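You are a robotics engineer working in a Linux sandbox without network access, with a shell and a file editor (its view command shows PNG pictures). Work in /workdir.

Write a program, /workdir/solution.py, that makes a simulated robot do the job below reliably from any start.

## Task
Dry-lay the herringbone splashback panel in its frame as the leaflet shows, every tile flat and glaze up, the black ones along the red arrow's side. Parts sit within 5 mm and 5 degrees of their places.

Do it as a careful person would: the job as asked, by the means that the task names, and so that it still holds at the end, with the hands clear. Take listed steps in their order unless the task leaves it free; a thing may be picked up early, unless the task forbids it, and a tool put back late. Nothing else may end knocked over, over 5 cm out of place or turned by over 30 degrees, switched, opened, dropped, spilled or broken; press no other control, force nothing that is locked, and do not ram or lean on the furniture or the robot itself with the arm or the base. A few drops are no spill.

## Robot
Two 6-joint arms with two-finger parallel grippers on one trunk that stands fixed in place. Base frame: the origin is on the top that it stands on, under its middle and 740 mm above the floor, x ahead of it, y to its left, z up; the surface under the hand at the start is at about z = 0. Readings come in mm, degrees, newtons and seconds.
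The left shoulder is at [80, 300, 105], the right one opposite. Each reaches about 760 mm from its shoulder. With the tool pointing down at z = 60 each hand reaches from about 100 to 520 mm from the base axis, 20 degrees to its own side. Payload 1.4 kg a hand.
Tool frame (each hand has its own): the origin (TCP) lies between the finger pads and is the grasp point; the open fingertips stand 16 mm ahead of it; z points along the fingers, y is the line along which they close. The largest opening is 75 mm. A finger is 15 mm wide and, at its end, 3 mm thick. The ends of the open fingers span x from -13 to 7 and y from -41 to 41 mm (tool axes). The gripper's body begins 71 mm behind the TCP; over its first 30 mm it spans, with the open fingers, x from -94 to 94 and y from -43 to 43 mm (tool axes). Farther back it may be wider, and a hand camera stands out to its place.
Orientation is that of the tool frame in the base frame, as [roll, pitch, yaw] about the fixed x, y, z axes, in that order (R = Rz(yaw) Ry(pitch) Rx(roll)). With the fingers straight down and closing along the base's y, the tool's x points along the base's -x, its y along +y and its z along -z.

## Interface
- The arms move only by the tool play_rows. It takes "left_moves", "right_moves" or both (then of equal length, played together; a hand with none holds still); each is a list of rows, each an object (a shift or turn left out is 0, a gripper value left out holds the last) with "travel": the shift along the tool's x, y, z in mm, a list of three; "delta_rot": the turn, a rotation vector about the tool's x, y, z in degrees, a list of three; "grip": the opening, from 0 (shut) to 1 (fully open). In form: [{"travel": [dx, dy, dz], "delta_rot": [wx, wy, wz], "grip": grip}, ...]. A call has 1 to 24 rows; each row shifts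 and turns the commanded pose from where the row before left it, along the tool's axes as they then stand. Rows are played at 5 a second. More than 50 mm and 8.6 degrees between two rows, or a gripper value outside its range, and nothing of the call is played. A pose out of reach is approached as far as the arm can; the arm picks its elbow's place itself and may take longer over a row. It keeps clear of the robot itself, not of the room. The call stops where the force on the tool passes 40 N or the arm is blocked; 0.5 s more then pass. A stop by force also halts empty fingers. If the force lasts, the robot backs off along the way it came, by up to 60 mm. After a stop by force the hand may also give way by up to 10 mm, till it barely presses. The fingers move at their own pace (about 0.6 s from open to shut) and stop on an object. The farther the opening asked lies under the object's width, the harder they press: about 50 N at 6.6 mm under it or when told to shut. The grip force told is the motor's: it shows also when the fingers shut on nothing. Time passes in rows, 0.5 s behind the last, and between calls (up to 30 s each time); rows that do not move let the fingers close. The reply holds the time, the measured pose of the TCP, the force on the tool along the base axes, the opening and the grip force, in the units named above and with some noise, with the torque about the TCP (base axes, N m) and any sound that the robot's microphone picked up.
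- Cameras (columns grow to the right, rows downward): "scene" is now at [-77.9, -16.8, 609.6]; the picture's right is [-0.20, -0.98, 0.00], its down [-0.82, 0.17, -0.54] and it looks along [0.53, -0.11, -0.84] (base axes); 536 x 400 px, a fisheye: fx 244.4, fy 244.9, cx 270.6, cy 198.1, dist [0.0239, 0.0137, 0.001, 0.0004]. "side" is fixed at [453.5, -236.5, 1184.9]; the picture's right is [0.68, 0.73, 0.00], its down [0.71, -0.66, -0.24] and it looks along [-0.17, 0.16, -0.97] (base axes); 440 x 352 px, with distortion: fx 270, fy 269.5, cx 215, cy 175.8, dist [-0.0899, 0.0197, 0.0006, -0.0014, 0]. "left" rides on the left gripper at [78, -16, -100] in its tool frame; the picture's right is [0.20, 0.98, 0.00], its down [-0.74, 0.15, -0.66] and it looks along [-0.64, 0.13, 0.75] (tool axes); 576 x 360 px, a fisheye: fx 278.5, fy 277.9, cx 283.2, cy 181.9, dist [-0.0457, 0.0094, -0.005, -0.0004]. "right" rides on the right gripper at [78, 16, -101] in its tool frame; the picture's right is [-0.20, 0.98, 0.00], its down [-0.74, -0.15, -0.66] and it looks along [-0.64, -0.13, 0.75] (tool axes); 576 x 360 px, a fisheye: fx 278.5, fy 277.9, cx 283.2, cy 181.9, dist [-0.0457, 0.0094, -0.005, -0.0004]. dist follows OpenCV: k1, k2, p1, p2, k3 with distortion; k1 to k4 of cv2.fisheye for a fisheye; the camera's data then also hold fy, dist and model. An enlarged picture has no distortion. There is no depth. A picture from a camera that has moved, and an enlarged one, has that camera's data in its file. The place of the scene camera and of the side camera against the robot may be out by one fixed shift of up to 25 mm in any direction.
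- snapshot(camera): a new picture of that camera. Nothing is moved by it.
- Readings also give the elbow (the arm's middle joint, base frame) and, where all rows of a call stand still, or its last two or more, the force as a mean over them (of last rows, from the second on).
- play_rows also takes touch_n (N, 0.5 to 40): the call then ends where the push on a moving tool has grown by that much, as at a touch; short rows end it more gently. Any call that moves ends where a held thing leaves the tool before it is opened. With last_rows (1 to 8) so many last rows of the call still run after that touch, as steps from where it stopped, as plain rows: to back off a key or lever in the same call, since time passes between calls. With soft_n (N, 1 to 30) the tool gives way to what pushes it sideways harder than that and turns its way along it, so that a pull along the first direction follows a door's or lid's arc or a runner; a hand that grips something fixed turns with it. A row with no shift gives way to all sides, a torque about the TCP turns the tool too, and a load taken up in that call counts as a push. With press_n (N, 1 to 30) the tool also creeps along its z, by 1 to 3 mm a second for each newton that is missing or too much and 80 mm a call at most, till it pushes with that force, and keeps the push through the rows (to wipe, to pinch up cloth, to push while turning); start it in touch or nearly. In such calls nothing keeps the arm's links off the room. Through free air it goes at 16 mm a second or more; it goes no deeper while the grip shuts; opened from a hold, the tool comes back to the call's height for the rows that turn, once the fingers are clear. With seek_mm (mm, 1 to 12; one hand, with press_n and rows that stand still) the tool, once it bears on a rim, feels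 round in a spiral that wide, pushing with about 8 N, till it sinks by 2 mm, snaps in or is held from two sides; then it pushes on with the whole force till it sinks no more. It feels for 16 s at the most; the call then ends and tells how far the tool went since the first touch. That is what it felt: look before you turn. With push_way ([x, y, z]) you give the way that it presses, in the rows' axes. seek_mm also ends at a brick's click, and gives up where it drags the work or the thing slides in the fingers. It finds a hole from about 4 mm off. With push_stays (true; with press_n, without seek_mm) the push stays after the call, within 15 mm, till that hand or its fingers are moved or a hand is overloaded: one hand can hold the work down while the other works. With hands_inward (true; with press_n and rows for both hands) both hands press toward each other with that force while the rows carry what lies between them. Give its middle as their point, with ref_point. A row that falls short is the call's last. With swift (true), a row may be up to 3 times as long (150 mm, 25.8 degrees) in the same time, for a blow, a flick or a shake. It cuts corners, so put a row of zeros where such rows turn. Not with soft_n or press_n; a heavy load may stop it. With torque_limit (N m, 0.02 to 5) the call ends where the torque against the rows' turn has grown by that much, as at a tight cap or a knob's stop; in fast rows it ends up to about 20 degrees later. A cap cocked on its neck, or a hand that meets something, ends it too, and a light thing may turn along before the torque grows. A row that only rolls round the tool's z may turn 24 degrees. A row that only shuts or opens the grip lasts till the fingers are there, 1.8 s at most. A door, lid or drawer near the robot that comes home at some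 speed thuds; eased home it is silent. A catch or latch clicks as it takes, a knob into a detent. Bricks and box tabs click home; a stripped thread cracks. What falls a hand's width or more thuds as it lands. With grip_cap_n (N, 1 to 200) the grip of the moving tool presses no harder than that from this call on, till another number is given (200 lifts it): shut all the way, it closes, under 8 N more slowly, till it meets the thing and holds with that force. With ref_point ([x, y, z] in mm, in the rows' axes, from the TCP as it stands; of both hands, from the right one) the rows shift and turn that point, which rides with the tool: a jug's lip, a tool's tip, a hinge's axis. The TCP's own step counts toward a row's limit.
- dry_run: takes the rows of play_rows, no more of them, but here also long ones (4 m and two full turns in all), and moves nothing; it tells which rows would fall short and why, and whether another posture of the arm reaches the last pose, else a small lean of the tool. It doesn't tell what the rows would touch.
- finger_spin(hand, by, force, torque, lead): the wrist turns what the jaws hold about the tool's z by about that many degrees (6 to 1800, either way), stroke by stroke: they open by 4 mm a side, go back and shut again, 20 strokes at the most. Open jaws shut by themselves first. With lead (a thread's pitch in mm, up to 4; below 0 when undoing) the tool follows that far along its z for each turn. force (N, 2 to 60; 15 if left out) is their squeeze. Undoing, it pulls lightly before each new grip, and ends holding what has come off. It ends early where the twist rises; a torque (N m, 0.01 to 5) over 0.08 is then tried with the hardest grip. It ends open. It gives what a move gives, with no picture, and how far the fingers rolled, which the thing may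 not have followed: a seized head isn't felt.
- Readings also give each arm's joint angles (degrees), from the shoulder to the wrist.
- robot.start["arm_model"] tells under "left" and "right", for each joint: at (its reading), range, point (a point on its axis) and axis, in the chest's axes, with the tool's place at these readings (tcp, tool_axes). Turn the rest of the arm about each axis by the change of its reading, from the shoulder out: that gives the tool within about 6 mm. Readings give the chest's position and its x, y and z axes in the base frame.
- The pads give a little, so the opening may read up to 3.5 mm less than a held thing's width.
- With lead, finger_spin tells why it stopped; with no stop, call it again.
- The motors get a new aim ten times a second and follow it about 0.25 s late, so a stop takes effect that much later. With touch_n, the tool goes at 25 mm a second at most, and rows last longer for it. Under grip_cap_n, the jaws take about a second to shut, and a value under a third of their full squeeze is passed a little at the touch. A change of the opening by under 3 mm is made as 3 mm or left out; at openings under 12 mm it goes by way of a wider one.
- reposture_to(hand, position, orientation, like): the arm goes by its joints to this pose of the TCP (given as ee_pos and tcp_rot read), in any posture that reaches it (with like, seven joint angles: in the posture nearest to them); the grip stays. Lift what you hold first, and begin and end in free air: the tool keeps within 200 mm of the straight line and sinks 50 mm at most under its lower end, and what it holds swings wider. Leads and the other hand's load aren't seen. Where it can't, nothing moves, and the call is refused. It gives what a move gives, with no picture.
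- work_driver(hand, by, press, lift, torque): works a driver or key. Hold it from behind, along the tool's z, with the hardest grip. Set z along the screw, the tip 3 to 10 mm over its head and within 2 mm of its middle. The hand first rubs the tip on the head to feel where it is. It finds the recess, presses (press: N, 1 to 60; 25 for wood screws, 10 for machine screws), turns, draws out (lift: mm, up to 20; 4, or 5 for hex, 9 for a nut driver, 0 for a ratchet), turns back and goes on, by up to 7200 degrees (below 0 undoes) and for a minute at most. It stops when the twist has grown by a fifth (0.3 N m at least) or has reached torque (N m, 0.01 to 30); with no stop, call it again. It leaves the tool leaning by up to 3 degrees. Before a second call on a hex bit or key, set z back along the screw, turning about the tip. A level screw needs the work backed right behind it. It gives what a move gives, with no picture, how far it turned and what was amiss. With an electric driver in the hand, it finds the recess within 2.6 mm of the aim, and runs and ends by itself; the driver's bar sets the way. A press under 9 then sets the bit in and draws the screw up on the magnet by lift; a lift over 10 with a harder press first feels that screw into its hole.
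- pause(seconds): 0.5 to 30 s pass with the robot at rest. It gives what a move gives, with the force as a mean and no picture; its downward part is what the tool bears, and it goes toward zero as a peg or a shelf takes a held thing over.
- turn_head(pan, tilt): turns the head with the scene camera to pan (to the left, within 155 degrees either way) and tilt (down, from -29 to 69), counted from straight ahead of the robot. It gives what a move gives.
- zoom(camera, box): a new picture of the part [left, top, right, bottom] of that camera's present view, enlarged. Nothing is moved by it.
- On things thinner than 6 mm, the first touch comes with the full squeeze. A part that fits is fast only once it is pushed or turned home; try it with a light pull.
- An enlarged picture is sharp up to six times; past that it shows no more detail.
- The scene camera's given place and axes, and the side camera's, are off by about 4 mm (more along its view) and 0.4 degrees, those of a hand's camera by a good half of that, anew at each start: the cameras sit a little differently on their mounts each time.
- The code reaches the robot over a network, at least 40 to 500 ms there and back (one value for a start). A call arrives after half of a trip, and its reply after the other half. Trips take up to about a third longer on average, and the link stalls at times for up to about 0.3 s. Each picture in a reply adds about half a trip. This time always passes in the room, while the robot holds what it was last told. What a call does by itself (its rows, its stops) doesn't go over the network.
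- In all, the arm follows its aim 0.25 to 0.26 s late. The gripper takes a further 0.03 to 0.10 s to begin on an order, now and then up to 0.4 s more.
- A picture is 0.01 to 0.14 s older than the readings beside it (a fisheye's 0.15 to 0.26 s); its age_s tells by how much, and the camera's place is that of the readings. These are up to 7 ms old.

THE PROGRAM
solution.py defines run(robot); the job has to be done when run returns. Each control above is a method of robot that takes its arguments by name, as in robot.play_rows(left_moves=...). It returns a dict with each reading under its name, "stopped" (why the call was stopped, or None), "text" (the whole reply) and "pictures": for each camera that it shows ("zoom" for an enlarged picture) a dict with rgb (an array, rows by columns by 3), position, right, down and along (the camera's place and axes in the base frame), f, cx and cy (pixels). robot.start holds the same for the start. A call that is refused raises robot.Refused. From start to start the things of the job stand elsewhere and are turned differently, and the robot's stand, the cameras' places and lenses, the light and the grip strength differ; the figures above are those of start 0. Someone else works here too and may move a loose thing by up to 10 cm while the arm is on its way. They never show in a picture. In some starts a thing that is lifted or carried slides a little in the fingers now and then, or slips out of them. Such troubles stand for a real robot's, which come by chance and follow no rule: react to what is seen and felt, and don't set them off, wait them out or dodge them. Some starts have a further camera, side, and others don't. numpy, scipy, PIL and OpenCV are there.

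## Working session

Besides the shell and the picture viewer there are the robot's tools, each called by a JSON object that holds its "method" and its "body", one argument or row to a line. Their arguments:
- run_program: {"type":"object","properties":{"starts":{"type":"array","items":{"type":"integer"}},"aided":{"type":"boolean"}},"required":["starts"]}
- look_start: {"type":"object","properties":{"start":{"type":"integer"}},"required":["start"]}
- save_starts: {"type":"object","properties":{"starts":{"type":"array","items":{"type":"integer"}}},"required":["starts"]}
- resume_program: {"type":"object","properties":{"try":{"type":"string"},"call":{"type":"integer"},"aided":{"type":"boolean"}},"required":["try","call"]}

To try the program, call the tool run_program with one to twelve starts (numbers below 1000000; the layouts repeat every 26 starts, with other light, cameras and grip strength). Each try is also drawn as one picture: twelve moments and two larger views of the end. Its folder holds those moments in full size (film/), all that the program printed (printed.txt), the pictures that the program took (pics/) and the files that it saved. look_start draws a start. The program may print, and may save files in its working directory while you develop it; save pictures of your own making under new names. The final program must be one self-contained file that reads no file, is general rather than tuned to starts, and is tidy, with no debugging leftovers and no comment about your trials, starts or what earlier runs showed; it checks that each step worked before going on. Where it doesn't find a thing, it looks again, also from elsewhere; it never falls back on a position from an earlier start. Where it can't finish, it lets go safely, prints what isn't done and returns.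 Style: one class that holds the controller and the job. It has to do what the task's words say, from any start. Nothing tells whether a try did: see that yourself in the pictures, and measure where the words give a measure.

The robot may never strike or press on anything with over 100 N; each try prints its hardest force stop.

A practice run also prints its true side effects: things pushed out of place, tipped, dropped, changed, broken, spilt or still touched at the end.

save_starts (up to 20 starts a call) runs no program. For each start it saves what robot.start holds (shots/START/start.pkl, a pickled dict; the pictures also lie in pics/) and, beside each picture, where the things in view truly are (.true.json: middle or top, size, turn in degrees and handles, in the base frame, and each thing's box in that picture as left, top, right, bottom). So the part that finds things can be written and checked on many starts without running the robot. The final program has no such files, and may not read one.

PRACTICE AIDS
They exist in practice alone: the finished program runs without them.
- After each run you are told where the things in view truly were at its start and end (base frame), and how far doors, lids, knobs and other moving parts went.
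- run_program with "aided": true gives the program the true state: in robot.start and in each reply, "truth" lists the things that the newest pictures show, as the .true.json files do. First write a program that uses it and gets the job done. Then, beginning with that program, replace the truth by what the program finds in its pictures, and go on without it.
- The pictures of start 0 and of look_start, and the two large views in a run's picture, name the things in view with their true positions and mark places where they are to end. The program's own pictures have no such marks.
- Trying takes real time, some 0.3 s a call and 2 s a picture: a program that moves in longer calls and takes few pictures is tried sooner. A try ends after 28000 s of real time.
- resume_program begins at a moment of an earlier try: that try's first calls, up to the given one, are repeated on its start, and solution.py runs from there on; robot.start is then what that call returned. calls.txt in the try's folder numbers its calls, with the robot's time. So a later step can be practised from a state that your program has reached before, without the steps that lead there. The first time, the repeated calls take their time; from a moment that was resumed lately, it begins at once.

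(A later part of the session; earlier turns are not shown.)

```bash
cd /workdir && cat src/d*.py
```

```text
    # ---------------------------------------------------------------- the map of the bench

    @staticmethod
    def footprint(tile, pose=None, margin=0.0):
        length, width, _ = TILE[tile.kind]
        return rectangle(tile.pose if pose is None else pose, length + 2 * margin, width + 2 * margin)

    def frame_footprint(self):
        return rectangle(self.frame.pose, *(2 * (OPENING + BATTEN)))

    def battens(self):
        return [rectangle(self.frame.pose @ shift(*(low + high)[:2] / 2), *(high - low)[:2]) for low, high in self.solids('frame')]

    def feet(self):
        """The outlines of the robot's feet on the bench."""
        return [rectangle(shift(*arm.base[:2]), 70, 195) for arm in self.arms] + [rectangle(shift(*MAST[0]), 90, 90)]

    def obstacles(self, but):
        """The outline and the top of everything that lies on the bench, but for one tile."""
        return [(outline, BATTEN_TOP) for outline in self.battens()] + [(outline, 5.0) for outline in self.feet()] + [
            (self.footprint(tile), self.footprint(tile)[:, 2].max() + TILE[tile.kind][2]) for tile in self.tiles if tile is not but]

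    def survey(self):
        """Looks the bench over with the scene camera, both arms out of the way."""
        swing = next(self.park_swings)
        for arm in self.arms:
            self.park(arm, swing)
        views = [self.scene_view([x, y, 0]) for x in (30, 450) for y in (-480, 0, 480)]
        if self.frame is None:
            self.find_frame(views)
        plan = self.from_above(views, MAP_LOW, MAP_HIGH, 12)
        self.map_bench(plan)
        self.map_tiles(views, plan)

    def find_frame(self, views):
        """Finds the frame and its arrow; the frame's known size also sets the scene camera's height and tilt right."""
        plan = self.from_above(views, MAP_LOW, MAP_HIGH, BATTEN_TOP)
        for _, x, y, yaw in self.match(plan, 2 * OPENING, range(0, 180, 5), plan.thing, plan.wood, (-40, -2), (3, 19), 100)[:3]:
            view = self.scene_view([x, y, 0], 100)
            frame = Record(kind='frame', pose=flat(x, y, yaw), spread=spread(20, 0.01, 0.002, 4))
            result = self.fit(view, view.pose, np.diag(spread(0.1, 14, 0.5, 0.01) ** 2), [frame], (14, 10, 7, 4, 2.5, 2))
            correction = result.camera @ inverse(view.pose)
            view.pose, pose = result.camera, result.poses[0]
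            near = self.from_above([view], pose[:2, 3] - 230, pose[:2, 3] + 230, BATTEN_TOP)
            ends = [pose, pose @ turn('z', 180)]
            reds = [self.share(near, near.red, end @ shift(OPENING[0] + BATTEN / 2, 0), BATTEN, 40) for end in ends]
            if result.support[0] > 0.4 and max(reds) > 0.04 + 2 * min(reds):
                frame.pose, frame.spread = ends[int(np.argmax(reds))], FIXED
                self.frame, self.scene_correction = frame, correction @ self.scene_correction
                for other in views:
                    other.pose = correction @ other.pose
                return
        raise RuntimeError('the frame with its red arrow was not found')

    def map_bench(self, plan):
        """Notes where the bench top is, where it is bare, and how far each spot is from the standing leaflet."""
        wood = cv2.morphologyEx(np.uint8(plan.wood > 0.5), cv2.MORPH_OPEN, np.ones((15, 15), np.uint8))
        count, labels, stats, middles = cv2.connectedComponentsWithStats(wood)
        pieces = [i for i in range(1, count) if stats[i, cv2.CC_STAT_AREA] > 1500
                  and np.linalg.norm(MAP_LOW + 2 * middles[i, ::-1] - self.frame.pose[:2, 3]) < 800]
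        spots = cv2.findNonZero(np.uint8(np.isin(labels, pieces)))
        top = cv2.fillConvexPoly(np.zeros_like(wood), cv2.convexHull(spots), 1)
        things = cv2.morphologyEx(np.uint8(plan.thing > 0.5), cv2.MORPH_CLOSE, np.ones((3, 3), np.uint8)) & top
        cv2.fillConvexPoly(things, np.int32(self.cells(self.frame_footprint())[::-1]).T, 0)
        outlines = cv2.findContours(things, cv2.RETR_EXTERNAL, cv2.CHAIN_APPROX_SIMPLE)[0]
        square = np.uint8(self.stencil((84, 84), yaw_of(self.frame.pose), -99, 0) > 0)
        large = cv2.morphologyEx(cv2.drawContours(things, outlines, -1, 1, -1), cv2.MORPH_OPEN, square)
        # The leaflet stands behind the frame; of what it covers in the picture, only its foot is seen in its true place.
        spots = transform(inverse(self.frame.pose), np.pad(MAP_LOW + 2 * np.argwhere(large), ((0, 0), (0, 1))))
        spots = spots[spots[:, 0] > OPENING[0]]
        beside = np.ones_like(large)
        if len(spots):
            foot = spots[spots[:, 0] < spots[:, 0].min() + 40]
            cells = self.cells(transform(self.frame.pose, np.vstack([foot, foot + [200, 0, 0]])))
            cv2.fillConvexPoly(beside, cv2.convexHull(np.int32(cells[::-1]).T), 0)
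        self.bench = Record(top=top > 0, bare=plan.wood > 0.5, leaflet=large > 0, to_leaflet=2 * cv2.distanceTransform(beside, cv2.DIST_L2, 5))

    def map_tiles(self, views, plan, confirmed=()):
        """Drops loose tiles from the map that are gone, and adds those that show up."""
        self.tiles = [tile for tile in self.tiles if tile.pose[2, 3] > 3 or among(tile, confirmed)
                      or self.share(plan, plan.wood, tile.pose, *np.subtract(TILE[tile.kind][:2], 8)) < 0.55]
        places = []
        for kinds, period in ((('green', 'white'), 180), (('blue',), 90), (('black',), 180)):
            found = self.match(plan, TILE[kinds[0]][:2], range(0, period, 10), plan.thing, plan.wood)
            places += [(score, kind, flat(x, y, yaw)) for score, x, y, yaw in found if score > 0.45 for kind in kinds]
        settled = [self.footprint(tile) for tile in self.tiles if tile.spread is PERCHED] + [self.footprint(tile) for tile in confirmed]
        for _, kind, pose in sorted(places, key=lambda place: -place[0]):
            tile = Record(kind=kind, pose=pose, spread=spread(8, 0.005, 0.005, 6), slot=None, failures=0)
            core = self.footprint(tile, margin=-7)
            if (any(gap(core, outline) < 0 for outline in [self.frame_footprint()] + settled)
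                    or any(gap(self.footprint(tile, margin=-10), outline) < -12 for outline in self.feet())
                    or self.bench.to_leaflet[self.cells(pose[:3, 3])] < 8 or not self.has_colour(plan, kind, pose)
                    or self.share(plan, plan.seen, pose, *np.add(TILE[kind][:2], 14)) < 0.86):
                continue
            view = max(views, key=lambda view: self.in_sight(view, self.pixels(view, core)).sum()
                       - np.abs(self.pixels(view, pose[:3, 3]) / len(view.rgb) - 0.5).max())
            result = self.fit(view, view.pose, np.diag(FIXED ** 2), [tile], (8, 5, 3, 2))
            if result.support[0] < 0.6 or result.sides[0] < (3 if kind == 'black' else 4):
                continue
            tile.pose, tile.spread = result.poses[0], LOOSE
            settled.append(self.footprint(tile))
            known = [other for other in self.tiles
                     if other.spread is LOOSE and gap(self.footprint(other), self.footprint(tile, margin=-7)) < 0]
            same = next((other for other in known if other.kind in (kind, 'green' if kind == 'white' else kind)), None)
            self.tiles = [other for other in self.tiles if other is same or not among(other, known)]
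            if same is None:
                self.tiles.append(tile)
            elif self.misplacement(same, tile.pose) > 7:
                same.pose = min(self.alike_poses(kind, tile.pose), key=lambda alike: abs(wrapped(yaw_of(alike) - yaw_of(same.pose))))

    @staticmethod
    def alike_poses(kind, pose):
        """The poses in which a tile looks the same."""
        return [pose @ turn('z', yaw) for yaw in range(0, 360, 90 if kind == 'blue' else 180)]

    def misplacement(self, tile, pose):
        """How far the tile's worst corner is from lying at this pose, seen from above."""
        return min(np.linalg.norm((self.footprint(tile) - self.footprint(tile, alike))[:, :2], axis=1).max()
                   for alike in self.alike_poses(tile.kind, pose))

    def loose_tiles(self, kind):
        return [tile for tile in self.tiles if tile.kind == kind and tile.slot is None]

    def forget(self, tile):
        self.tiles = [other for other in self.tiles if other is not tile]
        if tile.slot is not None:
            tile.slot.tile, tile.slot = None, None

    def lose(self, arm, tile):
        """Takes a tile off the map; this arm is to look for it."""
        self.forget(tile)
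        arm.lost = tile

    def without_things(self, cells, but=None):
        """These cells of the map, less those that the frame, the tiles and the robot take up."""
        cells = np.uint8(cells)
        for outline in [self.frame_footprint()] + [outline for outline, _ in self.obstacles(but)]:
            cv2.fillConvexPoly(cells, np.int32(self.cells(outline)[::-1]).T, 0)
        return cells

    def resting(self, tile, pose):
        """The pose in which a tile comes to rest at this place, on whatever lies there."""
        level = flat(*pose[:2, 3], yaw_of(pose))
        length, width, _ = TILE[tile.kind]
        spots = np.array(list(itertools.product(np.linspace(-1, 1, 21) * (length / 2 - 2), np.linspace(-1, 1, 11) * (width / 2 - 2), [1])))
        points, heights = transform(level, spots)[:, :2], np.zeros(len(spots))
        for outline, top in self.obstacles(tile) + [(self.frame_footprint(), BOARD)]:
            if gap(outline, self.footprint(tile, level)) < 0:
                heights = np.maximum(heights, [top * (cv2.pointPolygonTest(np.float32(outline[:, :2]), point, False) > 0) for point in points])
        along, across, z = linprog([0, 0, 1], -spots, -heights, bounds=(None, None)).x
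        return level @ shift(0, 0, z) @ turn('y', -math.degrees(math.atan(along))) @ turn('x', math.degrees(math.atan(across)))

    def search(self, kind):
        """Goes over the parts of the bench that the map does not explain with the hands' cameras, until such a tile is found."""
        stations = [(arm, self.about_base(arm, swing, radius, 100, 0, lean)) for arm in self.arms
                    for swing in range(-135, 136, 15) for radius, lean in ((210, 0), (300, 0), (400, 0), (500, 20))]
        stations = [(arm, tool) for arm, tool in stations if self.within_reach(arm, tool, 3)]
        while stations and not self.loose_tiles(kind):
            unclear = self.without_things(self.bench.top & ~self.bench.bare & ~self.bench.leaflet)
            unclear = cv2.GaussianBlur(np.float32(cv2.erode(unclear, np.ones((7, 7)))), (0, 0), 35)
            best = max(range(len(stations)), key=lambda i: unclear[self.cells(stations[i][1][:3, 3])])
            arm, tool = stations.pop(best)
            if unclear[self.cells(tool[:3, 3])] < 0.012:
                return
            self.attempt('search', lambda: self.look_from(arm, tool))

    # ---------------------------------------------------------------- looking with a hand

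    def take_turn(self, arm):
        """Clears the way for this arm and, the first time, gets to know it."""
        self.park(self.other(arm))
        self.rise(arm)
        if not arm.calibrated:
            self.calibrate(arm)

    def calibrate(self, arm):
        """Measures the camera against the fingertips, and the arm's error against the things on the bench."""
        marks = [tile.pose[:3, 3] for tile in self.tiles] + list(self.frame_footprint()) * 2
        stations = [self.about_base(arm, swing, radius, 85) for swing in range(-100, 101, 20) for radius in (240, 320, 400)]
        stations = sorted((tool for tool in stations if self.within_reach(arm, tool, 2)), key=lambda tool: -sum(
            math.exp(-(np.linalg.norm(mark[:2] - tool[:2, 3]) / 130) ** 2) for mark in marks))
        earlier, looks = None, 0
        for number, tool in enumerate(stations[:9]):
            self.travel(arm, tool, FULL_OPENING)
            if arm.lens is arm.mount:
                place = self.find_fingertips(arm)
                if place is not None and earlier is not None and np.linalg.norm(place - earlier) < 0.8:
                    arm.lens = make_pose(arm.mount[:3, :3], place)
                earlier = place
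            if arm.lens is not arm.mount or number > 5:
                looks += self.look(arm).trusted
            if looks >= 2:
                break
        arm.calibrated = True

    def look_from(self, arm, tool):
        self.take_turn(arm)
        self.travel(arm, tool, FULL_OPENING)
        return self.look(arm, explore=230)

    def viewpoints(self, arm, point, height):
        """Poses at this height from which the hand's camera sees a point of the bench past the fingers."""
        outward = math.degrees(math.atan2(point[1] - arm.base[1], point[0] - arm.base[0]))
        tools = [flat(*point[:2], yaw, height) @ shift(x - 4 * lean, y) @ turn('y', 180 - lean) for lean in (0, 20, 35)
                 for yaw in (yaw_of(arm.reading), outward) for x, y in ((60, 0), (30, 80), (30, -80), (-50, 0))]
        return [tool for tool in tools if self.within_reach(arm, tool, 1)]

    def look(self, arm, focus=None, explore=0):
        """Takes a picture with the hand and brings the arm's error and the poses of the things in it up to date.

        The result tells whether the picture could be trusted, and how much of the focus's outline agrees with it.
        """
        view = self.hand_view(arm)
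        if arm.held is not None:
            arm.held.pose = view.tool @ arm.grasp
        things = [self.frame] + [tile for tile in self.tiles if np.linalg.norm(tile.pose[:2, 3] - view.tool[:2, 3]) < 230]
        to_pose = self.error_map(arm, arm.reading)
        covariance = to_pose @ arm.doubt @ to_pose.T
        result = self.fit(view, view.tool, covariance, things)
        resting = np.array([thing is not arm.held for thing in things])

        def trusted(fit):
            return fit.agreeing[resting].sum() > max(24, 0.45 * resting[fit.edges.owner].sum())

        if not trusted(result) or covariance[0, 0] + covariance[1, 1] > 100:
            for offset in self.offsets(view, things, covariance):
                other = self.fit(view, view.tool, covariance, things, (10, 7, 4, 2.5, 1.5, 1.2), offset)
                if other.agreeing[resting].sum() > result.agreeing[resting].sum():
                    result = other
        result.trusted, result.focus, result.view, result.things = trusted(result), 0.0, view, things
        if result.trusted:
            self.learn_error(arm, result.change, result.covariance)
            view.pose = result.camera
        for thing, pose, doubt, support, pinned in zip(things, result.poses, result.doubts, result.support, result.pinned):
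            if thing is arm.held:
                self.update_hold(arm, arm.lens @ inverse(result.camera) @ pose, support)
            elif result.trusted and thing is not self.frame and support > 0.4 and pinned > 0.2:
                thing.pose = pose
            if thing is focus and (result.trusted or thing is arm.held):
                result.focus, result.focus_doubt = min(support, 1.5 * pinned), doubt
        if explore:
            if arm.held is not None:
                self.cover(view, transform(arm.held.pose, CUBE * np.add(TILE[arm.held.kind], 4) / 2 + 7 * UP))
            self.explore(view, explore, [thing for thing, support, sides in zip(things, result.support, result.sides)
                                         if thing.spread is LOOSE and result.trusted and support > 0.6 and sides > 2])
        return result

    def update_hold(self, arm, hold, support):
        """Takes over how the tile is seen to sit in the fingers; a larger change only where no other edges are near it."""
        outline = self.footprint(arm.held)
        if support > 0.35 and size_of(change_between(arm.grasp, hold)) < 3:
            arm.hold = hold
        elif support > 0.5 and all(top < outline[:, 2].min() - 5 or gap(outline, other) > 6 for other, top in self.obstacles(arm.held)):
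            arm.hold = arm.grasp = hold
        arm.held.pose = self.true_pose(arm) @ arm.hold

    def offsets(self, view, things, covariance):
        """Shifts of the camera's estimate that would make a mapped thing meet a like thing in the picture."""
        middle = view.tool[:2, 3]
        plan = self.from_above([view], middle - 260, middle + 260, 14)
        limit = 12 + 3.5 * math.sqrt(max(covariance[0, 0], covariance[1, 1]))
        offsets = []
        for thing in things:
            yaws = yaw_of(thing.pose) + np.array([-5, 0, 5])
            if thing is self.frame:
                places = self.match(plan, 2 * OPENING, yaws, plan.thing, plan.wood, (-20, -2), (3, 19))
            elif thing.spread is LOOSE:
                places = [place for place in self.match(plan, TILE[thing.kind][:2], yaws, plan.thing, plan.wood) if place[0] > 0.4]
            else:
                continue
            near = [thing.pose[:2, 3] - (x, y) for _, x, y, _ in places if math.dist(thing.pose[:2, 3], (x, y)) < limit]
            offsets += [(math.dist(thing.pose[:2, 3], middle), offset) for offset in near[:1]]
        return [offset for _, offset in sorted(offsets, key=lambda entry: entry[0])[:4]]

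    def explore(self, view, reach, confirmed):
        """Maps what a hand's picture shows within this reach of the fingers."""
        low = np.clip(2 * np.floor((view.pose[:2, 3] + 0.6 * view.pose[2, 3] * view.pose[:2, 2] - reach) / 2), MAP_LOW, MAP_HIGH - 2 * reach)
        plan = self.from_above([view], low, low + 2 * reach, 12)
        self.map_tiles([view], plan, confirmed)
        row, column = self.cells(low)
        patch = np.s_[row:row + reach, column:column + reach]
        self.bench.bare[patch] = np.where(plan.seen, plan.wood > 0.5, self.bench.bare[patch])

    def fallen_in(self, view, tile):
        """The pose near its last known one at which this picture shows a lost tile, lying on whatever it fell on; or None."""
        eye, height, fits = view.pose[:3, 3], TILE[tile.kind][2], []
        for z in (14, 30):
            plan = self.from_above([view], tile.pose[:2, 3] - 160, tile.pose[:2, 3] + 160, z)
            size = np.multiply(GLAZE[tile.kind][:2], 2)
            inside = plan.black if tile.kind == 'black' else plan.thing * (1 - plan.edge)
            for _, x, y, yaw in self.match(plan, size, range(0, 180, 6), inside, plan.edge, (-99, -5), (-2, 2), 12)[:14]:
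                pose = flat(x, y, yaw)
                if self.share(plan, getattr(plan, tile.kind), pose, *(size - 8)) < 0.3:
                    continue
                for _ in range(3):
                    top = self.resting(tile, pose)[2, 3] + height
                    pose = flat(*(eye + ([x, y, z] - eye) * (top - eye[2]) / (z - eye[2]))[:2], yaw)
                guess = Record(kind=tile.kind, pose=self.resting(tile, pose), spread=spread(6, 3, 4, 5))
                result = self.fit(view, view.pose, np.diag(FIXED ** 2), [guess], (10, 7, 4, 2.5, 1.5))
                guess.pose = result.poses[0]
                known = any(other.kind == tile.kind and self.misplacement(guess, other.pose) < 7 for other in self.tiles)
                if not known and result.shown[0] > 0.55 and result.pinned[0] > 0.45 and result.support[0] > 0.65:
                    fits.append((result.support[0] * result.shown[0], guess.pose))
        return max(fits, key=lambda entry: entry[0])[1] if fits else None
```

```bash
cd /workdir && cat src/e*.py
```

```text
    # ---------------------------------------------------------------- planning

    @staticmethod
    def fingertips_at(pose, lean, roll=0):
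        """The tool pose that puts the lowest point of the fingertips at this pose's origin."""
        corner = TIP_HALF_LENGTH * np.clip(lean * math.cos(math.radians(roll)) / 10, -1, 1)
        return pose @ turn('y', 180 - lean) @ turn('z', roll) @ shift(-corner, 0, -TIP_AHEAD)

    def grip(self, kind, lean):
        """The tool's pose in the axes of the tile that it grips: a shallow grip, so that the fingers clear the neighbours."""
        return self.fingertips_at(shift(0, 0, TILE[kind][2] - GRIP_DEPTH[kind] - abs(lean) / 40), lean)

    def strain(self, arm, tool, lean, opening):
        """The cost of working at this pose, infinite where the arm cannot come down to it."""
        if not (self.within_reach(arm, tool, 1, opening) and self.within_reach(arm, self.raised(arm, tool, HOVER), 0, opening)):
            return math.inf
        _, _, elbow, _, tilt, roll = np.abs(np.degrees(self.posture(arm, tool).angles))
        return abs(lean) * (1 if lean > 0 else 1.5) + 0.6 * max(0, 45 - elbow) + 0.3 * max(0, roll - 95) + 0.1 * tilt

    def ways(self, kind, poses, keys=None):
        """For each arm and lean that can serve a tile at one of these (cost, pose): the least cost and its pose."""
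        ways = {}
        for index, lean in keys or itertools.product((0, 1), LEANS):
            for extra, pose in poses:
                if math.dist(pose[:2, 3], self.arms[index].base[:2]) < 660:
                    cost = extra + self.strain(self.arms[index], pose @ self.grip(kind, lean), lean, TILE[kind][1] + 12)
                    if cost < ways.get((index, lean), (math.inf,))[0]:
                        ways[index, lean] = cost, pose
        return ways

    def finger_room(self, tile, pose):
        """The free width beside a tile at this pose, on its left and on its right, where the fingertips come down."""
        _, width, height = TILE[tile.kind]
        rooms = []
        for side in (1, -1):
            tip = transform(pose, [0, side * width / 2, height - GRIP_DEPTH[tile.kind] - 1.5])
            near = [outline for outline, top in self.obstacles(tile)
                    if top > tip[2] and np.linalg.norm(outline[:, :2] - tip[:2], axis=1).min() < 200]
            rooms.append(next((room for room in (17, 14, 11, 9, 7.5) if all(
                gap(rectangle(pose @ shift(1, side * (width + room) / 2), 28, room), outline) > 0 for outline in near)), 0))
        return rooms

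    def ways_to_take(self, tile, pose=None):
        poses = [(min(self.finger_room(tile, alike)), alike) for alike in self.alike_poses(tile.kind, tile.pose if pose is None else pose)]
        return self.ways(tile.kind, [(4 * max(0, 14 - room), alike) for room, alike in poses if room])

    def ways_to_lay(self, slot):
        poses = self.alike_poses(slot.kind, self.frame.pose @ slot.aim)
        ways = self.ways(slot.kind, [(2 * self.release_height(None, slot.kind, pose, self.grip(slot.kind, 0)), pose) for pose in poses])
        # At a strong lean the camera only grazes the panel.
        return {key: (cost + 10 * max(0, key[1] - 20), pose) for key, (cost, pose) in ways.items()}

    def release_height(self, tile, kind, pose, tool_in_tile):
        """How far above this pose a tile has to be let go so that the opening fingers stay above what is beside it."""
        height = 0.0
        for side in (1, -1):
            corners = [[x, side * (TILE[kind][1] + TIP_THICKNESS) / 2, TIP_AHEAD] for x in (-TIP_HALF_LENGTH, TIP_HALF_LENGTH)]
            tips = transform(pose @ tool_in_tile, corners)
            swept = rectangle(flat(*tips.mean(0)[:2], yaw_of(pose)) @ shift(0, 2.5 * side), 28, 8)
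            height = max([height] + [top + 0.9 - tips[:, 2].min() for outline, top in self.obstacles(tile) if gap(swept, outline) < 0])
        return height

    def free_spots(self, tile):
        """Poses at which this tile could lie on the bare bench with room for the fingers."""
        free = self.without_things(self.bench.bare & self.bench.top, tile)
        room = 2 * cv2.distanceTransform(cv2.medianBlur(free, 7), cv2.DIST_L2, 5)
        length, width, _ = TILE[tile.kind]
        spine = np.linspace(-1, 1, 5)[:, None] * [(length - width) / 2, 0, 0]
        middles = MAP_LOW + 24 * np.argwhere(room[::12, ::12] > width / 2 + 17)
        poses = (flat(x, y, yaw) for x, y in middles for yaw in range(0, 90 if tile.kind == 'blue' else 180, 30))
        return [pose for pose in poses if room[self.cells(transform(pose, spine))].min() > width / 2 + 17]

    def plan_relay(self, tile, takes, lays, target):
        """The best spot to put a tile down so that it can be taken again in a way that reaches its place."""
        givers = sorted(takes, key=lambda key: takes[key][0])
        givers = [key for key in givers if sum(other[0] == key[0] for other in givers[:givers.index(key)]) < 2]
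        bases = [self.arms[index].base[:2] for index in {key[0] for key in lays}]

        def detour(pose):
            reach = [min(math.dist(pose[:2, 3], base) for base in group) for group in (bases, [self.arms[key[0]].base[:2] for key in givers])]
            return 0.03 * (math.dist(pose[:2, 3], tile.pose[:2, 3]) + math.dist(pose[:2, 3], target[:2, 3])) \
                + sum(0.25 * max(0, radius - 400) + 0.25 * max(0, 220 - radius) for radius in reach)

        plans = []
        for spot in sorted(self.free_spots(tile), key=detour)[:400]:
            poses = [(0, pose) for pose in self.alike_poses(tile.kind, spot)]
            puts = self.ways(tile.kind, poses, givers)
            if puts and self.misplacement(tile, spot) > 25:
                onward = min([cost + lays[key][0] for key, (cost, _) in self.ways(tile.kind, poses, list(lays)).items()] or [300])
                plans += [(takes[key][0] + cost + onward + detour(spot), key, pose) for key, (cost, pose) in puts.items()]
            if sum(plan[0] < 300 for plan in plans) > 12:
                break
        return min(plans, key=lambda plan: plan[0], default=None)

    def plan_touch(self, tile, point, way, normal=None):
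        """How to draw the shut fingers along a way from a point of a tile (all in its axes): cost, arm, tool pose; or None.

        Only upright fingers take a tile along by pressing on it. Behind the side with a given normal they may also lean,
        and with the hand turned on its side they reach farthest.
        """
        manners = [(0, 0, aside) for aside in (0, 45, -45, 90, -90)]
        if normal is not None:
            manners += [(lean, roll, aside) for lean in (12, 24, 34, 42, 50) for roll in (0, 90, -90) for aside in (0, 20, -20)]
        outlines = [outline for outline, top in self.obstacles(tile) if top > tile.pose[2, 3] + 2]
        plans = []
        for arm, (lean, roll, aside) in itertools.product(self.arms, manners):
            x, y, _ = point - transform(inverse(tile.pose), arm.base)
            tool = self.fingertips_at(flat(*point[:2], math.degrees(math.atan2(y, x)) + aside, point[2]), lean, roll)
            if normal is not None:
                low = transform(tool, SHUT_FINGERS)
                low = low[low[:, 2] < TILE[tile.kind][2] + 1]
                back = shift(*normal * (4 + ((point - low) @ normal).max()))
                tool, low = back @ tool, cv2.convexHull(np.float32(transform(tile.pose @ back, low)[:, :2]))[:, 0]
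            cost = self.strain(arm, tile.pose @ tool, lean, 0)
            if (cost < min([plan[0] for plan in plans] + [math.inf]) and self.within_reach(arm, tile.pose @ shift(*way) @ tool, 0, 0)
                    and (normal is None or all(gap(low, outline) > 2.5 for outline in outlines))):
                plans.append((cost, arm, tool))
        return plans[-1] if plans else None

    @staticmethod
    def pushed(tile, point, way):
        """Where a tile ends up if this point of it is moved along this way (both in its axes)."""
        pose, gyration = np.eye(4), math.hypot(*TILE[tile.kind][:2]) / 2.3
        for _ in range(8):
            lever = np.cross(UP, pose[:3, :3] @ point)
            angle = lever @ way / 8 / (gyration ** 2 + lever @ lever)
            pose = moved(pose, np.r_[way / 8 - angle * lever, angle * UP])
        return tile.pose @ pose

    def shortfall(self, tile, pose):
        """About how much too far out a tile lies for a grip; one that points at an arm can be taken from farther."""
        outs = [(alike[:2, 0], alike[:2, 3] - arm.base[:2]) for arm in self.arms for alike in self.alike_poses(tile.kind, pose)]
        return min(np.linalg.norm(out) - 485 - 135 * along @ out / np.linalg.norm(out) for along, out in outs)

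    def slides(self, tile, point, direction):
        """Where a tile gets to if it is pushed on and on at this point: length of the way, pose, number of tiles met."""
        outlines = [(outline, min(6.0, gap(self.footprint(tile), outline)) - 1) for outline, top in self.obstacles(tile)
                    if top > tile.pose[2, 3] + 2]
        to_leaflet = min(16, self.bench.to_leaflet[self.cells(self.footprint(tile))].min() - 3)
        for length in (20, 40, 60, 80, 100):
            goal = self.pushed(tile, point, length * direction)
            outline = self.footprint(tile, goal)
            met = [other for other, least in outlines if gap(outline, other) < least]
            if (self.bench.to_leaflet[self.cells(outline)].min() < to_leaflet or any(np.ptp(other, axis=0).max() > 120 for other in met)
                    or not self.bench.top[self.cells(self.footprint(tile, goal, 15))].all()):
                return
            yield length, goal, len(met)

    def plan_drag(self, tile):
        """How to shift a tile that no hand can grip where it lies: to where one can, or else nearer."""
        length, width, height = TILE[tile.kind]
        touches = [(height * UP, angle, None) for angle in range(0, 360, 30)]
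        for angle, part, slant in itertools.product((0, 90, 180, 270), (0, 0.55, -0.55), (0, 20, -20)):
            point = turn('z', angle)[:3, :3] @ [-1, part, 1] * [length / 2, width / 2, 2.5]
            touches.append((point, angle + slant, -turn('z', angle)[:3, 0]))
        plans, now = [], self.shortfall(tile, tile.pose)
        for point, angle, normal in touches:
            direction, touch, bumps, before = turn('z', angle)[:3, 0], None, 0, 150 + max(now, 0)
            for distance, goal, met in self.slides(tile, point, direction):
                left = self.shortfall(tile, goal)
                if left > max(now, -20) or (touch := touch or self.plan_touch(tile, point, 50 * direction, normal)) is None:
                    break
                takes = [cost for cost, _ in self.ways_to_take(tile, goal).values()]
                cost, bumps = min(takes + [150 + max(left, 0)]), bumps + met
                # A tile tends to stop short, so the pose one step back counts too.
                if takes or now > 0 and left < now - 12:
                    plans.append(Record(cost=150 + (cost + before) / 2 + 0.4 * touch[0] + 0.1 * distance + 15 * bumps + 15 * (normal is None),
                                        action='drag', tile=tile, arm=touch[1], tool=touch[2], way=distance * direction, goal=goal,
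                                        pressing=normal is None))
                before = cost
        return min(plans, key=lambda plan: plan.cost, default=None)

    def plan(self, slot):
        """The next thing to do for a place in the frame: lay a tile there, or first bring one within reach."""
        lays = self.ways_to_lay(slot)
        if not lays:
            raise RuntimeError('the place is out of reach')
        target = self.frame.pose @ slot.aim
        tiles = self.loose_tiles(slot.kind)
        tiles = [tile for tile in tiles if tile.pose[2, 3] > 3] or tiles
        takes = [self.ways_to_take(tile) for tile in tiles]
        plans = [Record(cost=ways[key][0] + lays[key][0] + 0.02 * math.dist(tile.pose[:2, 3], target[:2, 3]) + 70 * tile.failures,
                        action='lay', tile=tile, arm=self.arms[key[0]], lean=key[1], start=ways[key][1], goal=lays[key][1])
                 for tile, ways in zip(tiles, takes) for key in ways if key in lays]
        for tile, ways in sorted(zip(tiles, takes), key=lambda entry: (entry[0].failures, min([way[0] for way in entry[1].values()] or [999]))):
            if any(plan.cost < 100 + 70 * tile.failures or plan.action != 'lay' and plan.cost < 300 for plan in plans):
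                break
            if ways and (relay := self.plan_relay(tile, ways, lays, target)) is not None:
                cost, key, goal = relay
                plans.append(Record(cost=cost + 60 + 70 * tile.failures, action='relay', tile=tile, arm=self.arms[key[0]],
                                    lean=key[1], start=ways[key][1], goal=goal))
            if (not ways or tile.failures >= 2) and (drag := self.plan_drag(tile)) is not None:
                plans.append(drag)
        return min(plans, key=lambda plan: plan.cost, default=None)
```

```bash
cd /workdir && cat src/f*.py
```

```text
    # ---------------------------------------------------------------- handling a tile

    def approach(self, arm, tile, tool_in_tile, opening, clearness=0.5):
        """Brings the hand above a tile and makes sure that the tile shows so clearly where the map has it."""
        mapped = tile.pose
        self.take_turn(arm)
        self.travel(arm, self.raised(arm, tile.pose @ tool_in_tile, HOVER), opening)
        result = self.look(arm, tile, explore=150 if tile.slot is None else 0)
        if not among(tile, self.tiles) or result.focus < clearness and self.misplacement(tile, mapped) < 5:
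            tile.failures += 1
            self.lose(arm, tile)
        if arm.lost is not None or self.misplacement(tile, mapped) > 20:
            raise RuntimeError(f'the {tile.kind} tile is not where it was')
        if self.misplacement(tile, mapped) > 5:
            self.move_to(arm, self.raised(arm, tile.pose @ tool_in_tile, 22))
            self.look(arm, tile)

    def pick(self, arm, tile, pose, lean):
        """Grips a tile, seen as lying at this one of its alike poses, and lifts it."""
        width = TILE[tile.kind][1]
        tile.pose, grip = pose, self.grip(tile.kind, lean)
        self.approach(arm, tile, grip, width + 12)
        rooms = self.finger_room(tile, tile.pose)
        if not min(rooms) or not self.within_reach(arm, tile.pose @ grip, -2, width + 12):
            tile.failures += 1
            raise RuntimeError(f'the {tile.kind} tile cannot be gripped as planned')
        left, right = ((room - 5) / 2 for room in rooms)
        grip = shift(0, (left - right) / 2) @ grip
        above = shift(0, 0, GRIP_DEPTH[tile.kind] + 7)
        self.move_to(arm, shift(0, 0, 3) @ above @ tile.pose @ grip, 12, width + left + right)
        if min(rooms) < 12:
            self.look(arm, tile)
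        self.settle(arm, above @ tile.pose @ grip, np.clip(min(left, right) - 1, 0.8, 2.5), 3)
        self.settle(arm, shift(0, 0, 0.6) @ tile.pose @ grip, 2.5, 1.6, lead=5)
        for _ in range(3):
            self.look(arm, tile)
            before = arm.reading
            arrived = self.settle(arm, tile.pose @ grip, 2.5, 1.1, lead=6)
            if size_of(change_between(before, arm.reading)) < 3.5:
                break
        if not arrived and change_between(self.true_pose(arm), tile.pose @ grip)[2] < -1.8:
            tile.failures += 1
            raise RuntimeError(f'the fingers did not get down beside the {tile.kind} tile')
        self.set_opening(arm, 0)
        if abs(arm.width - width + 0.5) > 4:
            tile.failures += 1
            self.set_opening(arm, width + left + right)
            raise RuntimeError(f'the fingers did not close on the {tile.kind} tile')
        cv2.fillConvexPoly(self.bench.bare.view(np.uint8), np.int32(self.cells(self.footprint(tile, margin=10))[::-1]).T, 1)
        arm.held, arm.hold, tile.spread = tile, inverse(self.true_pose(arm)) @ tile.pose, HELD
        arm.hold[1, 3] = 0
        arm.grasp = arm.hold
        self.move_by(arm, [0, 0, 16, 0, 0, 0], 6)
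        if self.look(arm, tile).focus < 0.35:
            print(f'The {tile.kind} tile in the fingers is hard to see.')
        self.rise(arm)

    def release(self, arm, by):
        """Opens the fingers by so much, and lifts the hand clear."""
        self.relax(arm)
        self.set_opening(arm, TILE[self.let_go(arm).kind][1] + by)
        self.move_by(arm, [0, 0, 26, 0, 0, 0], 6.5)

    def put_down(self, arm, spot):
        """Sets the held tile on the bare bench."""
        tile = arm.held
        self.travel(arm, self.raised(arm, spot @ inverse(arm.hold), HOVER))
        self.look(arm, tile, explore=150)
        if any(gap(self.footprint(tile, spot), outline) < 6 for outline, _ in self.obstacles(tile)):
            raise RuntimeError('the spot for the tile is taken')
        self.move_to(arm, shift(0, 0, 8) @ spot @ inverse(arm.hold), 10)
        self.settle(arm, shift(0, 0, -1) @ spot @ inverse(arm.hold), 4, 1.5, lead=6, tries=3)
        self.release(arm, 14)
        tile.pose, tile.spread = flat(*tile.pose[:2, 3], yaw_of(tile.pose)), LOOSE
        if self.look(arm, tile).focus < 0.4:
            self.lose(arm, tile)
        self.rise(arm)

    def drag(self, arm, tile, tool_in_tile, way, pressing):
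        """Sets the shut fingers on a tile or behind it, and draws them along a way (in the tile's axes) as far as they go."""
        self.approach(arm, tile, tool_in_tile, 0, 0.5 * pressing)
        start, length = tile.pose @ tool_in_tile, np.linalg.norm(way)
        direction = tile.pose[:3, :3] @ way / length * [1, 1, 0]
        # The farther out, the softer the arm, and the farther its command has to lead.
        lead = 4 + math.dist(start[:2, 3], arm.base[:2]) ** 2 / 11000
        above = shift(0, 0, 4 if pressing else TILE[tile.kind][2] + 3)
        self.move_to(arm, shift(0, 0, 5) @ above @ start, 12)
        self.settle(arm, above @ start, 2, 2, lead)
        if pressing:
            self.move_by(arm, [0, 0, change_between(self.true_pose(arm), start)[2] - lead, 0, 0, 0], 4)
        else:
            self.settle(arm, start, 3, 2, lead / 2, 3)
        first, first_command, sent = self.true_pose(arm), arm.command, 0.0
        while sent < length + 2 * lead + 8:
            gone = change_between(first, self.true_pose(arm))[:3]
            if gone @ direction > length + 9 * (not pressing):
                break
            astray = (gone - direction * (gone @ direction)) * [1, 1, not pressing] * ramp(length, 8, 14)
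            step = max(2.0 + length / 20, min(15.0, length + 4 - sent))
            sent += step
            if not self.move_by(arm, np.r_[direction * step - np.clip(0.5 * astray, -4, 4), 0, 0, 0], 4):
                break
        gone = change_between(first, self.true_pose(arm))[:3]
        self.move_by(arm, np.r_[-0.85 * (change_between(first_command, arm.command)[:3] - gone)[:2], 0, 0, 0, 0], 6)
        self.move_by(arm, [0, 0, 32 + change_between(arm.command, arm.reading)[2], 0, 0, 0], 9)
        tile.pose = self.pushed(tile, transform(tool_in_tile, TIP_AHEAD * UP), way * np.clip(gone @ direction / length, 0, 2))

    # ---------------------------------------------------------------- laying a tile in the frame

    def plan_entry(self, tile, aim):
        """How a tile gets to its aim: it comes down a little aside, clear of its neighbours, and then slides up to them.

        Gives the aim, centred if it lies between two tiles; the shift aside; the least room there; whether that is over a batten.
        """
        def room(outlines, axis):
            own = self.footprint(tile, aim)
            low, high = -99.0, 99.0
            for outline in outlines:
                if min(own[:, 1 - axis].max() - outline[:, 1 - axis].min(), outline[:, 1 - axis].max() - own[:, 1 - axis].min()) > 7:
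                    if outline[:, axis].mean() > own[:, axis].mean():
                        high = min(high, outline[:, axis].min() - own[:, axis].max())
                    else:
                        low = max(low, outline[:, axis].max() - own[:, axis].min())
            return low, high

        to_frame = inverse(self.frame.pose)
        tiles = [transform(to_frame, self.footprint(other)) for other in self.tiles if other.slot is not None and other is not tile]
        battens = [transform(to_frame, outline) for outline in self.battens()]
        aside, least, over_batten = np.zeros(2), 4.5, np.zeros(2, bool)
        for axis in (0, 1):
            low, high = room(tiles + battens, axis)
            if high - low < 9:
                low, high = room(tiles, axis)
                over_batten[axis] = high - low >= 9
            if high - low < 9:
                aim = shift(*np.eye(2)[axis] * (low + high) / 2) @ aim
                least = min(least, (high - low) / 2)
            else:
                aside[axis] = np.clip(0, low + 4.5, high - 4.5)
        return Record(aim=aim, aside=aside, least=least, over_batten=over_batten)

    def guide(self, arm, goal, sideways, up, lead=8.0):
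        """Brings the held tile to a pose in the frame's axes by eye; gives the change that it still misses by, in those axes."""
        for _ in range(3):
            self.settle(arm, self.frame.pose @ goal @ inverse(arm.hold), sideways, up, lead)
            before = self.true_pose(arm) @ arm.hold
            if not self.look(arm, arm.held).trusted:
                raise RuntimeError('the frame is not where it was')
            if size_of(change_between(before, arm.held.pose)) < 1.5 * sideways:
                break
        self.settle(arm, self.frame.pose @ goal @ inverse(arm.hold), sideways, up, lead, tries=4)
        return change_between(inverse(self.frame.pose) @ self.true_pose(arm) @ arm.hold, goal)

    def lay(self, arm, slot, pose):
        """Lays the held tile in its place, which is this one of the place's alike poses."""
        tile, aim = arm.held, inverse(self.frame.pose) @ pose

        def tool_for(goal, height):
            return self.frame.pose @ shift(0, 0, height) @ goal @ inverse(arm.hold)

        self.travel(arm, self.raised(arm, tool_for(shift(*self.plan_entry(tile, aim).aside) @ aim, 0), HOVER - BOARD))
        for attempt in range(4):
            if not self.look(arm, tile).trusted:
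                raise RuntimeError('the frame is not where it was')
            if not self.within_reach(arm, tool_for(aim, 6), -2, arm.width):
                raise RuntimeError('the tile has turned in the fingers')
            entry = self.plan_entry(tile, aim)
            start, inward = shift(*entry.aside) @ entry.aim, -np.sign(entry.aside) * (np.abs(entry.aside) > 1)
            goal = shift(*inward * np.where(entry.over_batten, 1.3, 0.3)) @ entry.aim
            release = self.release_height(tile, tile.kind, self.frame.pose @ entry.aim, inverse(arm.hold))
            slide = max(release + 1.2, BATTEN_TOP - BOARD + 2.2 if entry.over_batten.any() else 3)
            self.move_to(arm, tool_for(start, TILE['black'][2] + 5), 10)
            if entry.least < 4:
                self.guide(arm, shift(0, 0, 16) @ start, 1.0, 2)
                self.settle(arm, tool_for(start, 13.5), 0.8, 1.3)
            elif attempt:
                self.guide(arm, shift(0, 0, 19) @ start, 1.5, 2)
            else:
                self.settle(arm, tool_for(start, 19), 2, 2.5)
            self.settle(arm, tool_for(start, slide), 2.2, 1.3, lead=6, tries=4)
            self.guide(arm, shift(0, 0, slide) @ goal, 1.3, 1.6, lead=11 if entry.over_batten.any() else 7)
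            self.settle(arm, tool_for(goal, release - 0.5), 1.8, 1.2, lead=6, tries=4)
            miss = change_between(inverse(self.frame.pose) @ self.true_pose(arm) @ arm.hold, shift(0, 0, release) @ entry.aim)
            if (np.where(inward, miss[:2] * inward, np.abs(miss[:2])) < 2 + attempt).all() and miss[2] > -2.2 - attempt / 2:
                break
            self.relax(arm)
            self.move_by(arm, [0, 0, 24, 0, 0, 0], 6)
        else:
            raise RuntimeError(f'the {tile.kind} tile does not go into its place')
        self.release(arm, 9)
        tile.pose, tile.failures = flat(*tile.pose[:2, 3], yaw_of(tile.pose), BOARD), 0
        tile.slot, slot.tile = slot, tile
        self.inspect(arm, tile)

    def inspect(self, arm, tile):
        """Looks at a tile that was let go, from two places if need be, and notes how it lies."""
        tile.spread = LOOSE if tile.kind == 'black' else ASKEW
        result = self.look(arm, tile)
        if result.focus < 0.6 or self.sticks_up(tile) > (0.8 if tile.kind == 'blue' else 2):
            if result.focus > 0.4 and tile.spread is ASKEW:
                tile.spread = 2 * result.focus_doubt
            self.rise(arm)
            here = self.true_pose(arm)
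            stations = [tool for tool in self.viewpoints(arm, tile.pose[:3, 3], HOVER + 24) if math.dist(tool[:2, 3], here[:2, 3]) > 40]
            self.travel(arm, (stations + [here])[0])
            if max(result.focus, self.look(arm, tile).focus) < 0.4:
                self.lose(arm, tile)
        if self.sticks_up(tile) < 3.2:
            eye, top = (self.true_pose(arm) @ arm.lens)[:3, 3], transform(tile.pose, 12 * UP)
            middle = eye + (top - eye) * (self.floor_under(tile) + 12 - eye[2]) / (top[2] - eye[2])
            tile.pose, tile.spread = flat(*middle[:2], yaw_of(tile.pose), middle[2] - 12), LOOSE if tile.slot is None else LAID
        else:
            tile.spread = PERCHED
        self.rise(arm)

    def floor_under(self, tile):
        return BOARD * (np.abs(transform(inverse(self.frame.pose), tile.pose[:3, 3])[:2]) < OPENING).all()

    def sticks_up(self, tile):
        """How far the highest corner of a tile is off the bench or the frame's board."""
        return self.footprint(tile)[:, 2].max() - self.floor_under(tile)

    def nudge(self, tile, goal):
        """Draws a laid tile to this pose with the shut fingers."""
        way = (inverse(tile.pose) @ goal)[:3, 3] * [1, 1, 0]
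        plan = self.plan_touch(tile, TILE[tile.kind][2] * UP, way)
        if plan is None:
            raise RuntimeError(f'the {tile.kind} tile cannot be reached')
        self.drag(plan[1], tile, plan[2], way, True)
        tile.pose = flat(*tile.pose[:2, 3], yaw_of(tile.pose), BOARD)
        self.inspect(plan[1], tile)

    def correct(self, slot):
        """Draws a tile that lies off its place there, and one that rests on an edge toward its low side."""
        tile = slot.tile
        goal = self.frame.pose @ slot.place
        tile.failures += 1
        if (self.misplacement(tile, goal) > 16 or tile.spread is PERCHED and tile.failures > 2) and self.ways_to_take(tile):
            slot.tile, tile.slot, tile.failures, tile.spread = None, None, 0, tile.spread if tile.spread is PERCHED else LOOSE
            return
        if tilt_of(tile.pose) > 1:
            downhill = tile.pose[:2, 2] / np.linalg.norm(tile.pose[:2, 2])
            goal = shift(*downhill * max(1.0, 3 - change_between(tile.pose, goal)[:2] @ downhill)) @ goal
        self.nudge(tile, make_pose(tile.pose[:3, :3], [*goal[:2, 3], tile.pose[2, 3]]))

    # ---------------------------------------------------------------- the job

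    def make_room(self, slot):
        """Draws a neighbour aside if a place between two laid tiles has become too narrow; tells whether it did."""
        wanted = Record(kind=slot.kind, pose=self.frame.pose @ slot.aim)
        if self.plan_entry(wanted, slot.aim).least > 0.7 or slot.widened >= 2:
            return False
        slot.widened += 1
        near = [tile for tile in self.tiles if tile.slot is not None and gap(self.footprint(tile), self.footprint(wanted)) < 3
                and abs((inverse(wanted.pose) @ tile.pose)[0, 3]) < 40]
        tile = min(near, key=lambda tile: gap(self.footprint(tile), self.footprint(wanted)) - (tile.slot.place[1, 3] < slot.place[1, 3]))
        away = self.frame.pose[:2, 1] * np.sign(tile.slot.place[1, 3] - slot.place[1, 3])
        self.nudge(tile, shift(*2.5 * away) @ tile.pose)
        return True

    def find_lost(self, arm):
        """Looks for a tile round the place where it was lost."""
        tile, arm.lost = arm.lost, None
        known = len(self.loose_tiles(tile.kind))
        for station in self.viewpoints(arm, tile.pose[:3, 3], 110)[:5]:
            result = self.look_from(arm, station)
            if found := self.loose_tiles(tile.kind)[known:]:
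                found[0].failures = tile.failures * (self.misplacement(tile, found[0].pose) < 8)
                return
            if (pose := self.fallen_in(result.view, tile)) is not None:
                tile.pose = pose
                self.tiles.append(tile)
                self.inspect(arm, tile)
                return

    def recover(self):
        """Lifts both hands, sets down what they still hold, and looks for what they have lost."""
        for arm in self.arms:
            self.rise(arm)
            if arm.held is not None:
                tile = arm.held
                tile.failures += 1
                spots = [pose for spot in self.free_spots(tile) for pose in self.alike_poses(tile.kind, spot)
                         if math.dist(spot[:2, 3], arm.base[:2]) < 620]
                spots.sort(key=lambda spot: size_of(change_between(tile.pose, spot)))
                self.put_down(arm, next((spot for spot in spots if self.strain(arm, spot @ inverse(arm.hold), 0, FULL_OPENING) < 20),
                                        self.resting(tile, self.true_pose(arm) @ arm.hold)))
            if arm.lost is not None:
                self.find_lost(arm)

    def is_done(self, slot):
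        """Whether the place's tile lies flat and well within the tolerance."""
        if slot.tile is None or slot.tile.spread is not LAID:
            return False
        off = inverse(self.frame.pose @ slot.place) @ slot.tile.pose
        return np.linalg.norm(off[:2, 3]) < 3.5 and abs(wrapped(yaw_of(off), 90)) < 3.5

    def work_on(self, slot):
        """Does the next thing that this place needs."""
        self.recover()
        if slot.tile is None and not self.loose_tiles(slot.kind):
            self.survey()
            self.search(slot.kind)
        for tile in self.loose_tiles(slot.kind):
            if slot.tile is None and not tile.failures > 2 and self.misplacement(tile, self.frame.pose @ slot.place) < 8:
                tile.slot, slot.tile, tile.spread = slot, tile, LAID if tile.spread is LOOSE else tile.spread
                return
        if slot.tile is not None:
            self.correct(slot)
        elif not self.make_room(slot):
            self.fetch(slot)

    def fetch(self, slot):
        """Lays a tile in this place, or brings one a step nearer to that."""
        plan = self.plan(slot)
        if plan is None:
            for tile in self.loose_tiles(slot.kind):
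                self.forget(tile)
            raise RuntimeError(f'no {slot.kind} tile is within reach')
        if plan.action == 'drag':
            self.drag(plan.arm, plan.tile, plan.tool, plan.way, plan.pressing)
            self.lose(plan.arm, plan.tile)
            return
        self.pick(plan.arm, plan.tile, plan.start, plan.lean)
        if plan.action == 'relay':
            self.put_down(plan.arm, plan.goal)
        else:
            self.lay(plan.arm, slot, plan.goal)

    @staticmethod
    def attempt(label, step):
        try:
            step()
        except Exception as trouble:
            print(f'{label}: {trouble}')
            return False
        return True

    def lay_panel(self):
        """Works through the places in the leaflet's order; tells whether each got its tile."""
        for slot in self.slots:
            while not self.is_done(slot) and slot.steps < STEPS_PER_PLACE:
                slot.steps += 1
                self.attempt(slot.name, lambda: self.work_on(slot))
            if slot.tile is None:
                return False
        return True

    def check_panel(self):
        """Looks the whole panel over with the hands, and more closely at each tile whose outline is not clearly where it should be."""
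        unchecked = [slot.tile for slot in self.slots]
        while unchecked:
            tile = unchecked.pop()
            arms = sorted(self.arms, key=lambda arm: math.dist(arm.base[:2], tile.pose[:2, 3]))
            arm, station = next((arm, tool) for arm in arms for tool in self.viewpoints(arm, tile.pose[:3, 3], 90))
            result = self.look_from(arm, station)
            clear = [thing for thing, support, pinned in zip(result.things, result.support, result.pinned) if min(support, 1.5 * pinned) > 0.7]
            unchecked = [other for other in unchecked if not among(other, clear)]
            if not among(tile, clear):
                self.inspect(arm, tile)

    def stand_back(self):
        self.recover()
        for arm in self.arms:
            self.park(arm)

    def set_down_here(self, arm):
        """Lowers what the hand holds onto whatever lies under it, and lets go."""
        self.settle(arm, self.resting(arm.held, self.true_pose(arm) @ arm.hold) @ inverse(arm.hold), 5, 2, lead=6)
        self.release(arm, 14)

    def run(self):
        self.take_readings(self.robot.turn_head(pan=0, tilt=69))
        self.scene_pose = self.camera_pose(self.robot.snapshot(camera='scene')['pictures']['scene'])
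        self.finish()

    def finish(self):
        for _ in range(3):
            if not self.lay_panel() or self.attempt('last look', self.check_panel) and all(map(self.is_done, self.slots)):
                break
        for _ in range(3):
            if self.attempt('standing back', self.stand_back):
                break
            for arm in self.arms:
                if arm.held is not None:
                    self.attempt('letting go', lambda: self.set_down_here(arm))
        undone = [slot.name for slot in self.slots if not self.is_done(slot)]
        print('Not done: ' + ', '.join(undone) if undone else 'The panel is laid.')


def run(robot):
    Tiler(robot).run()
```

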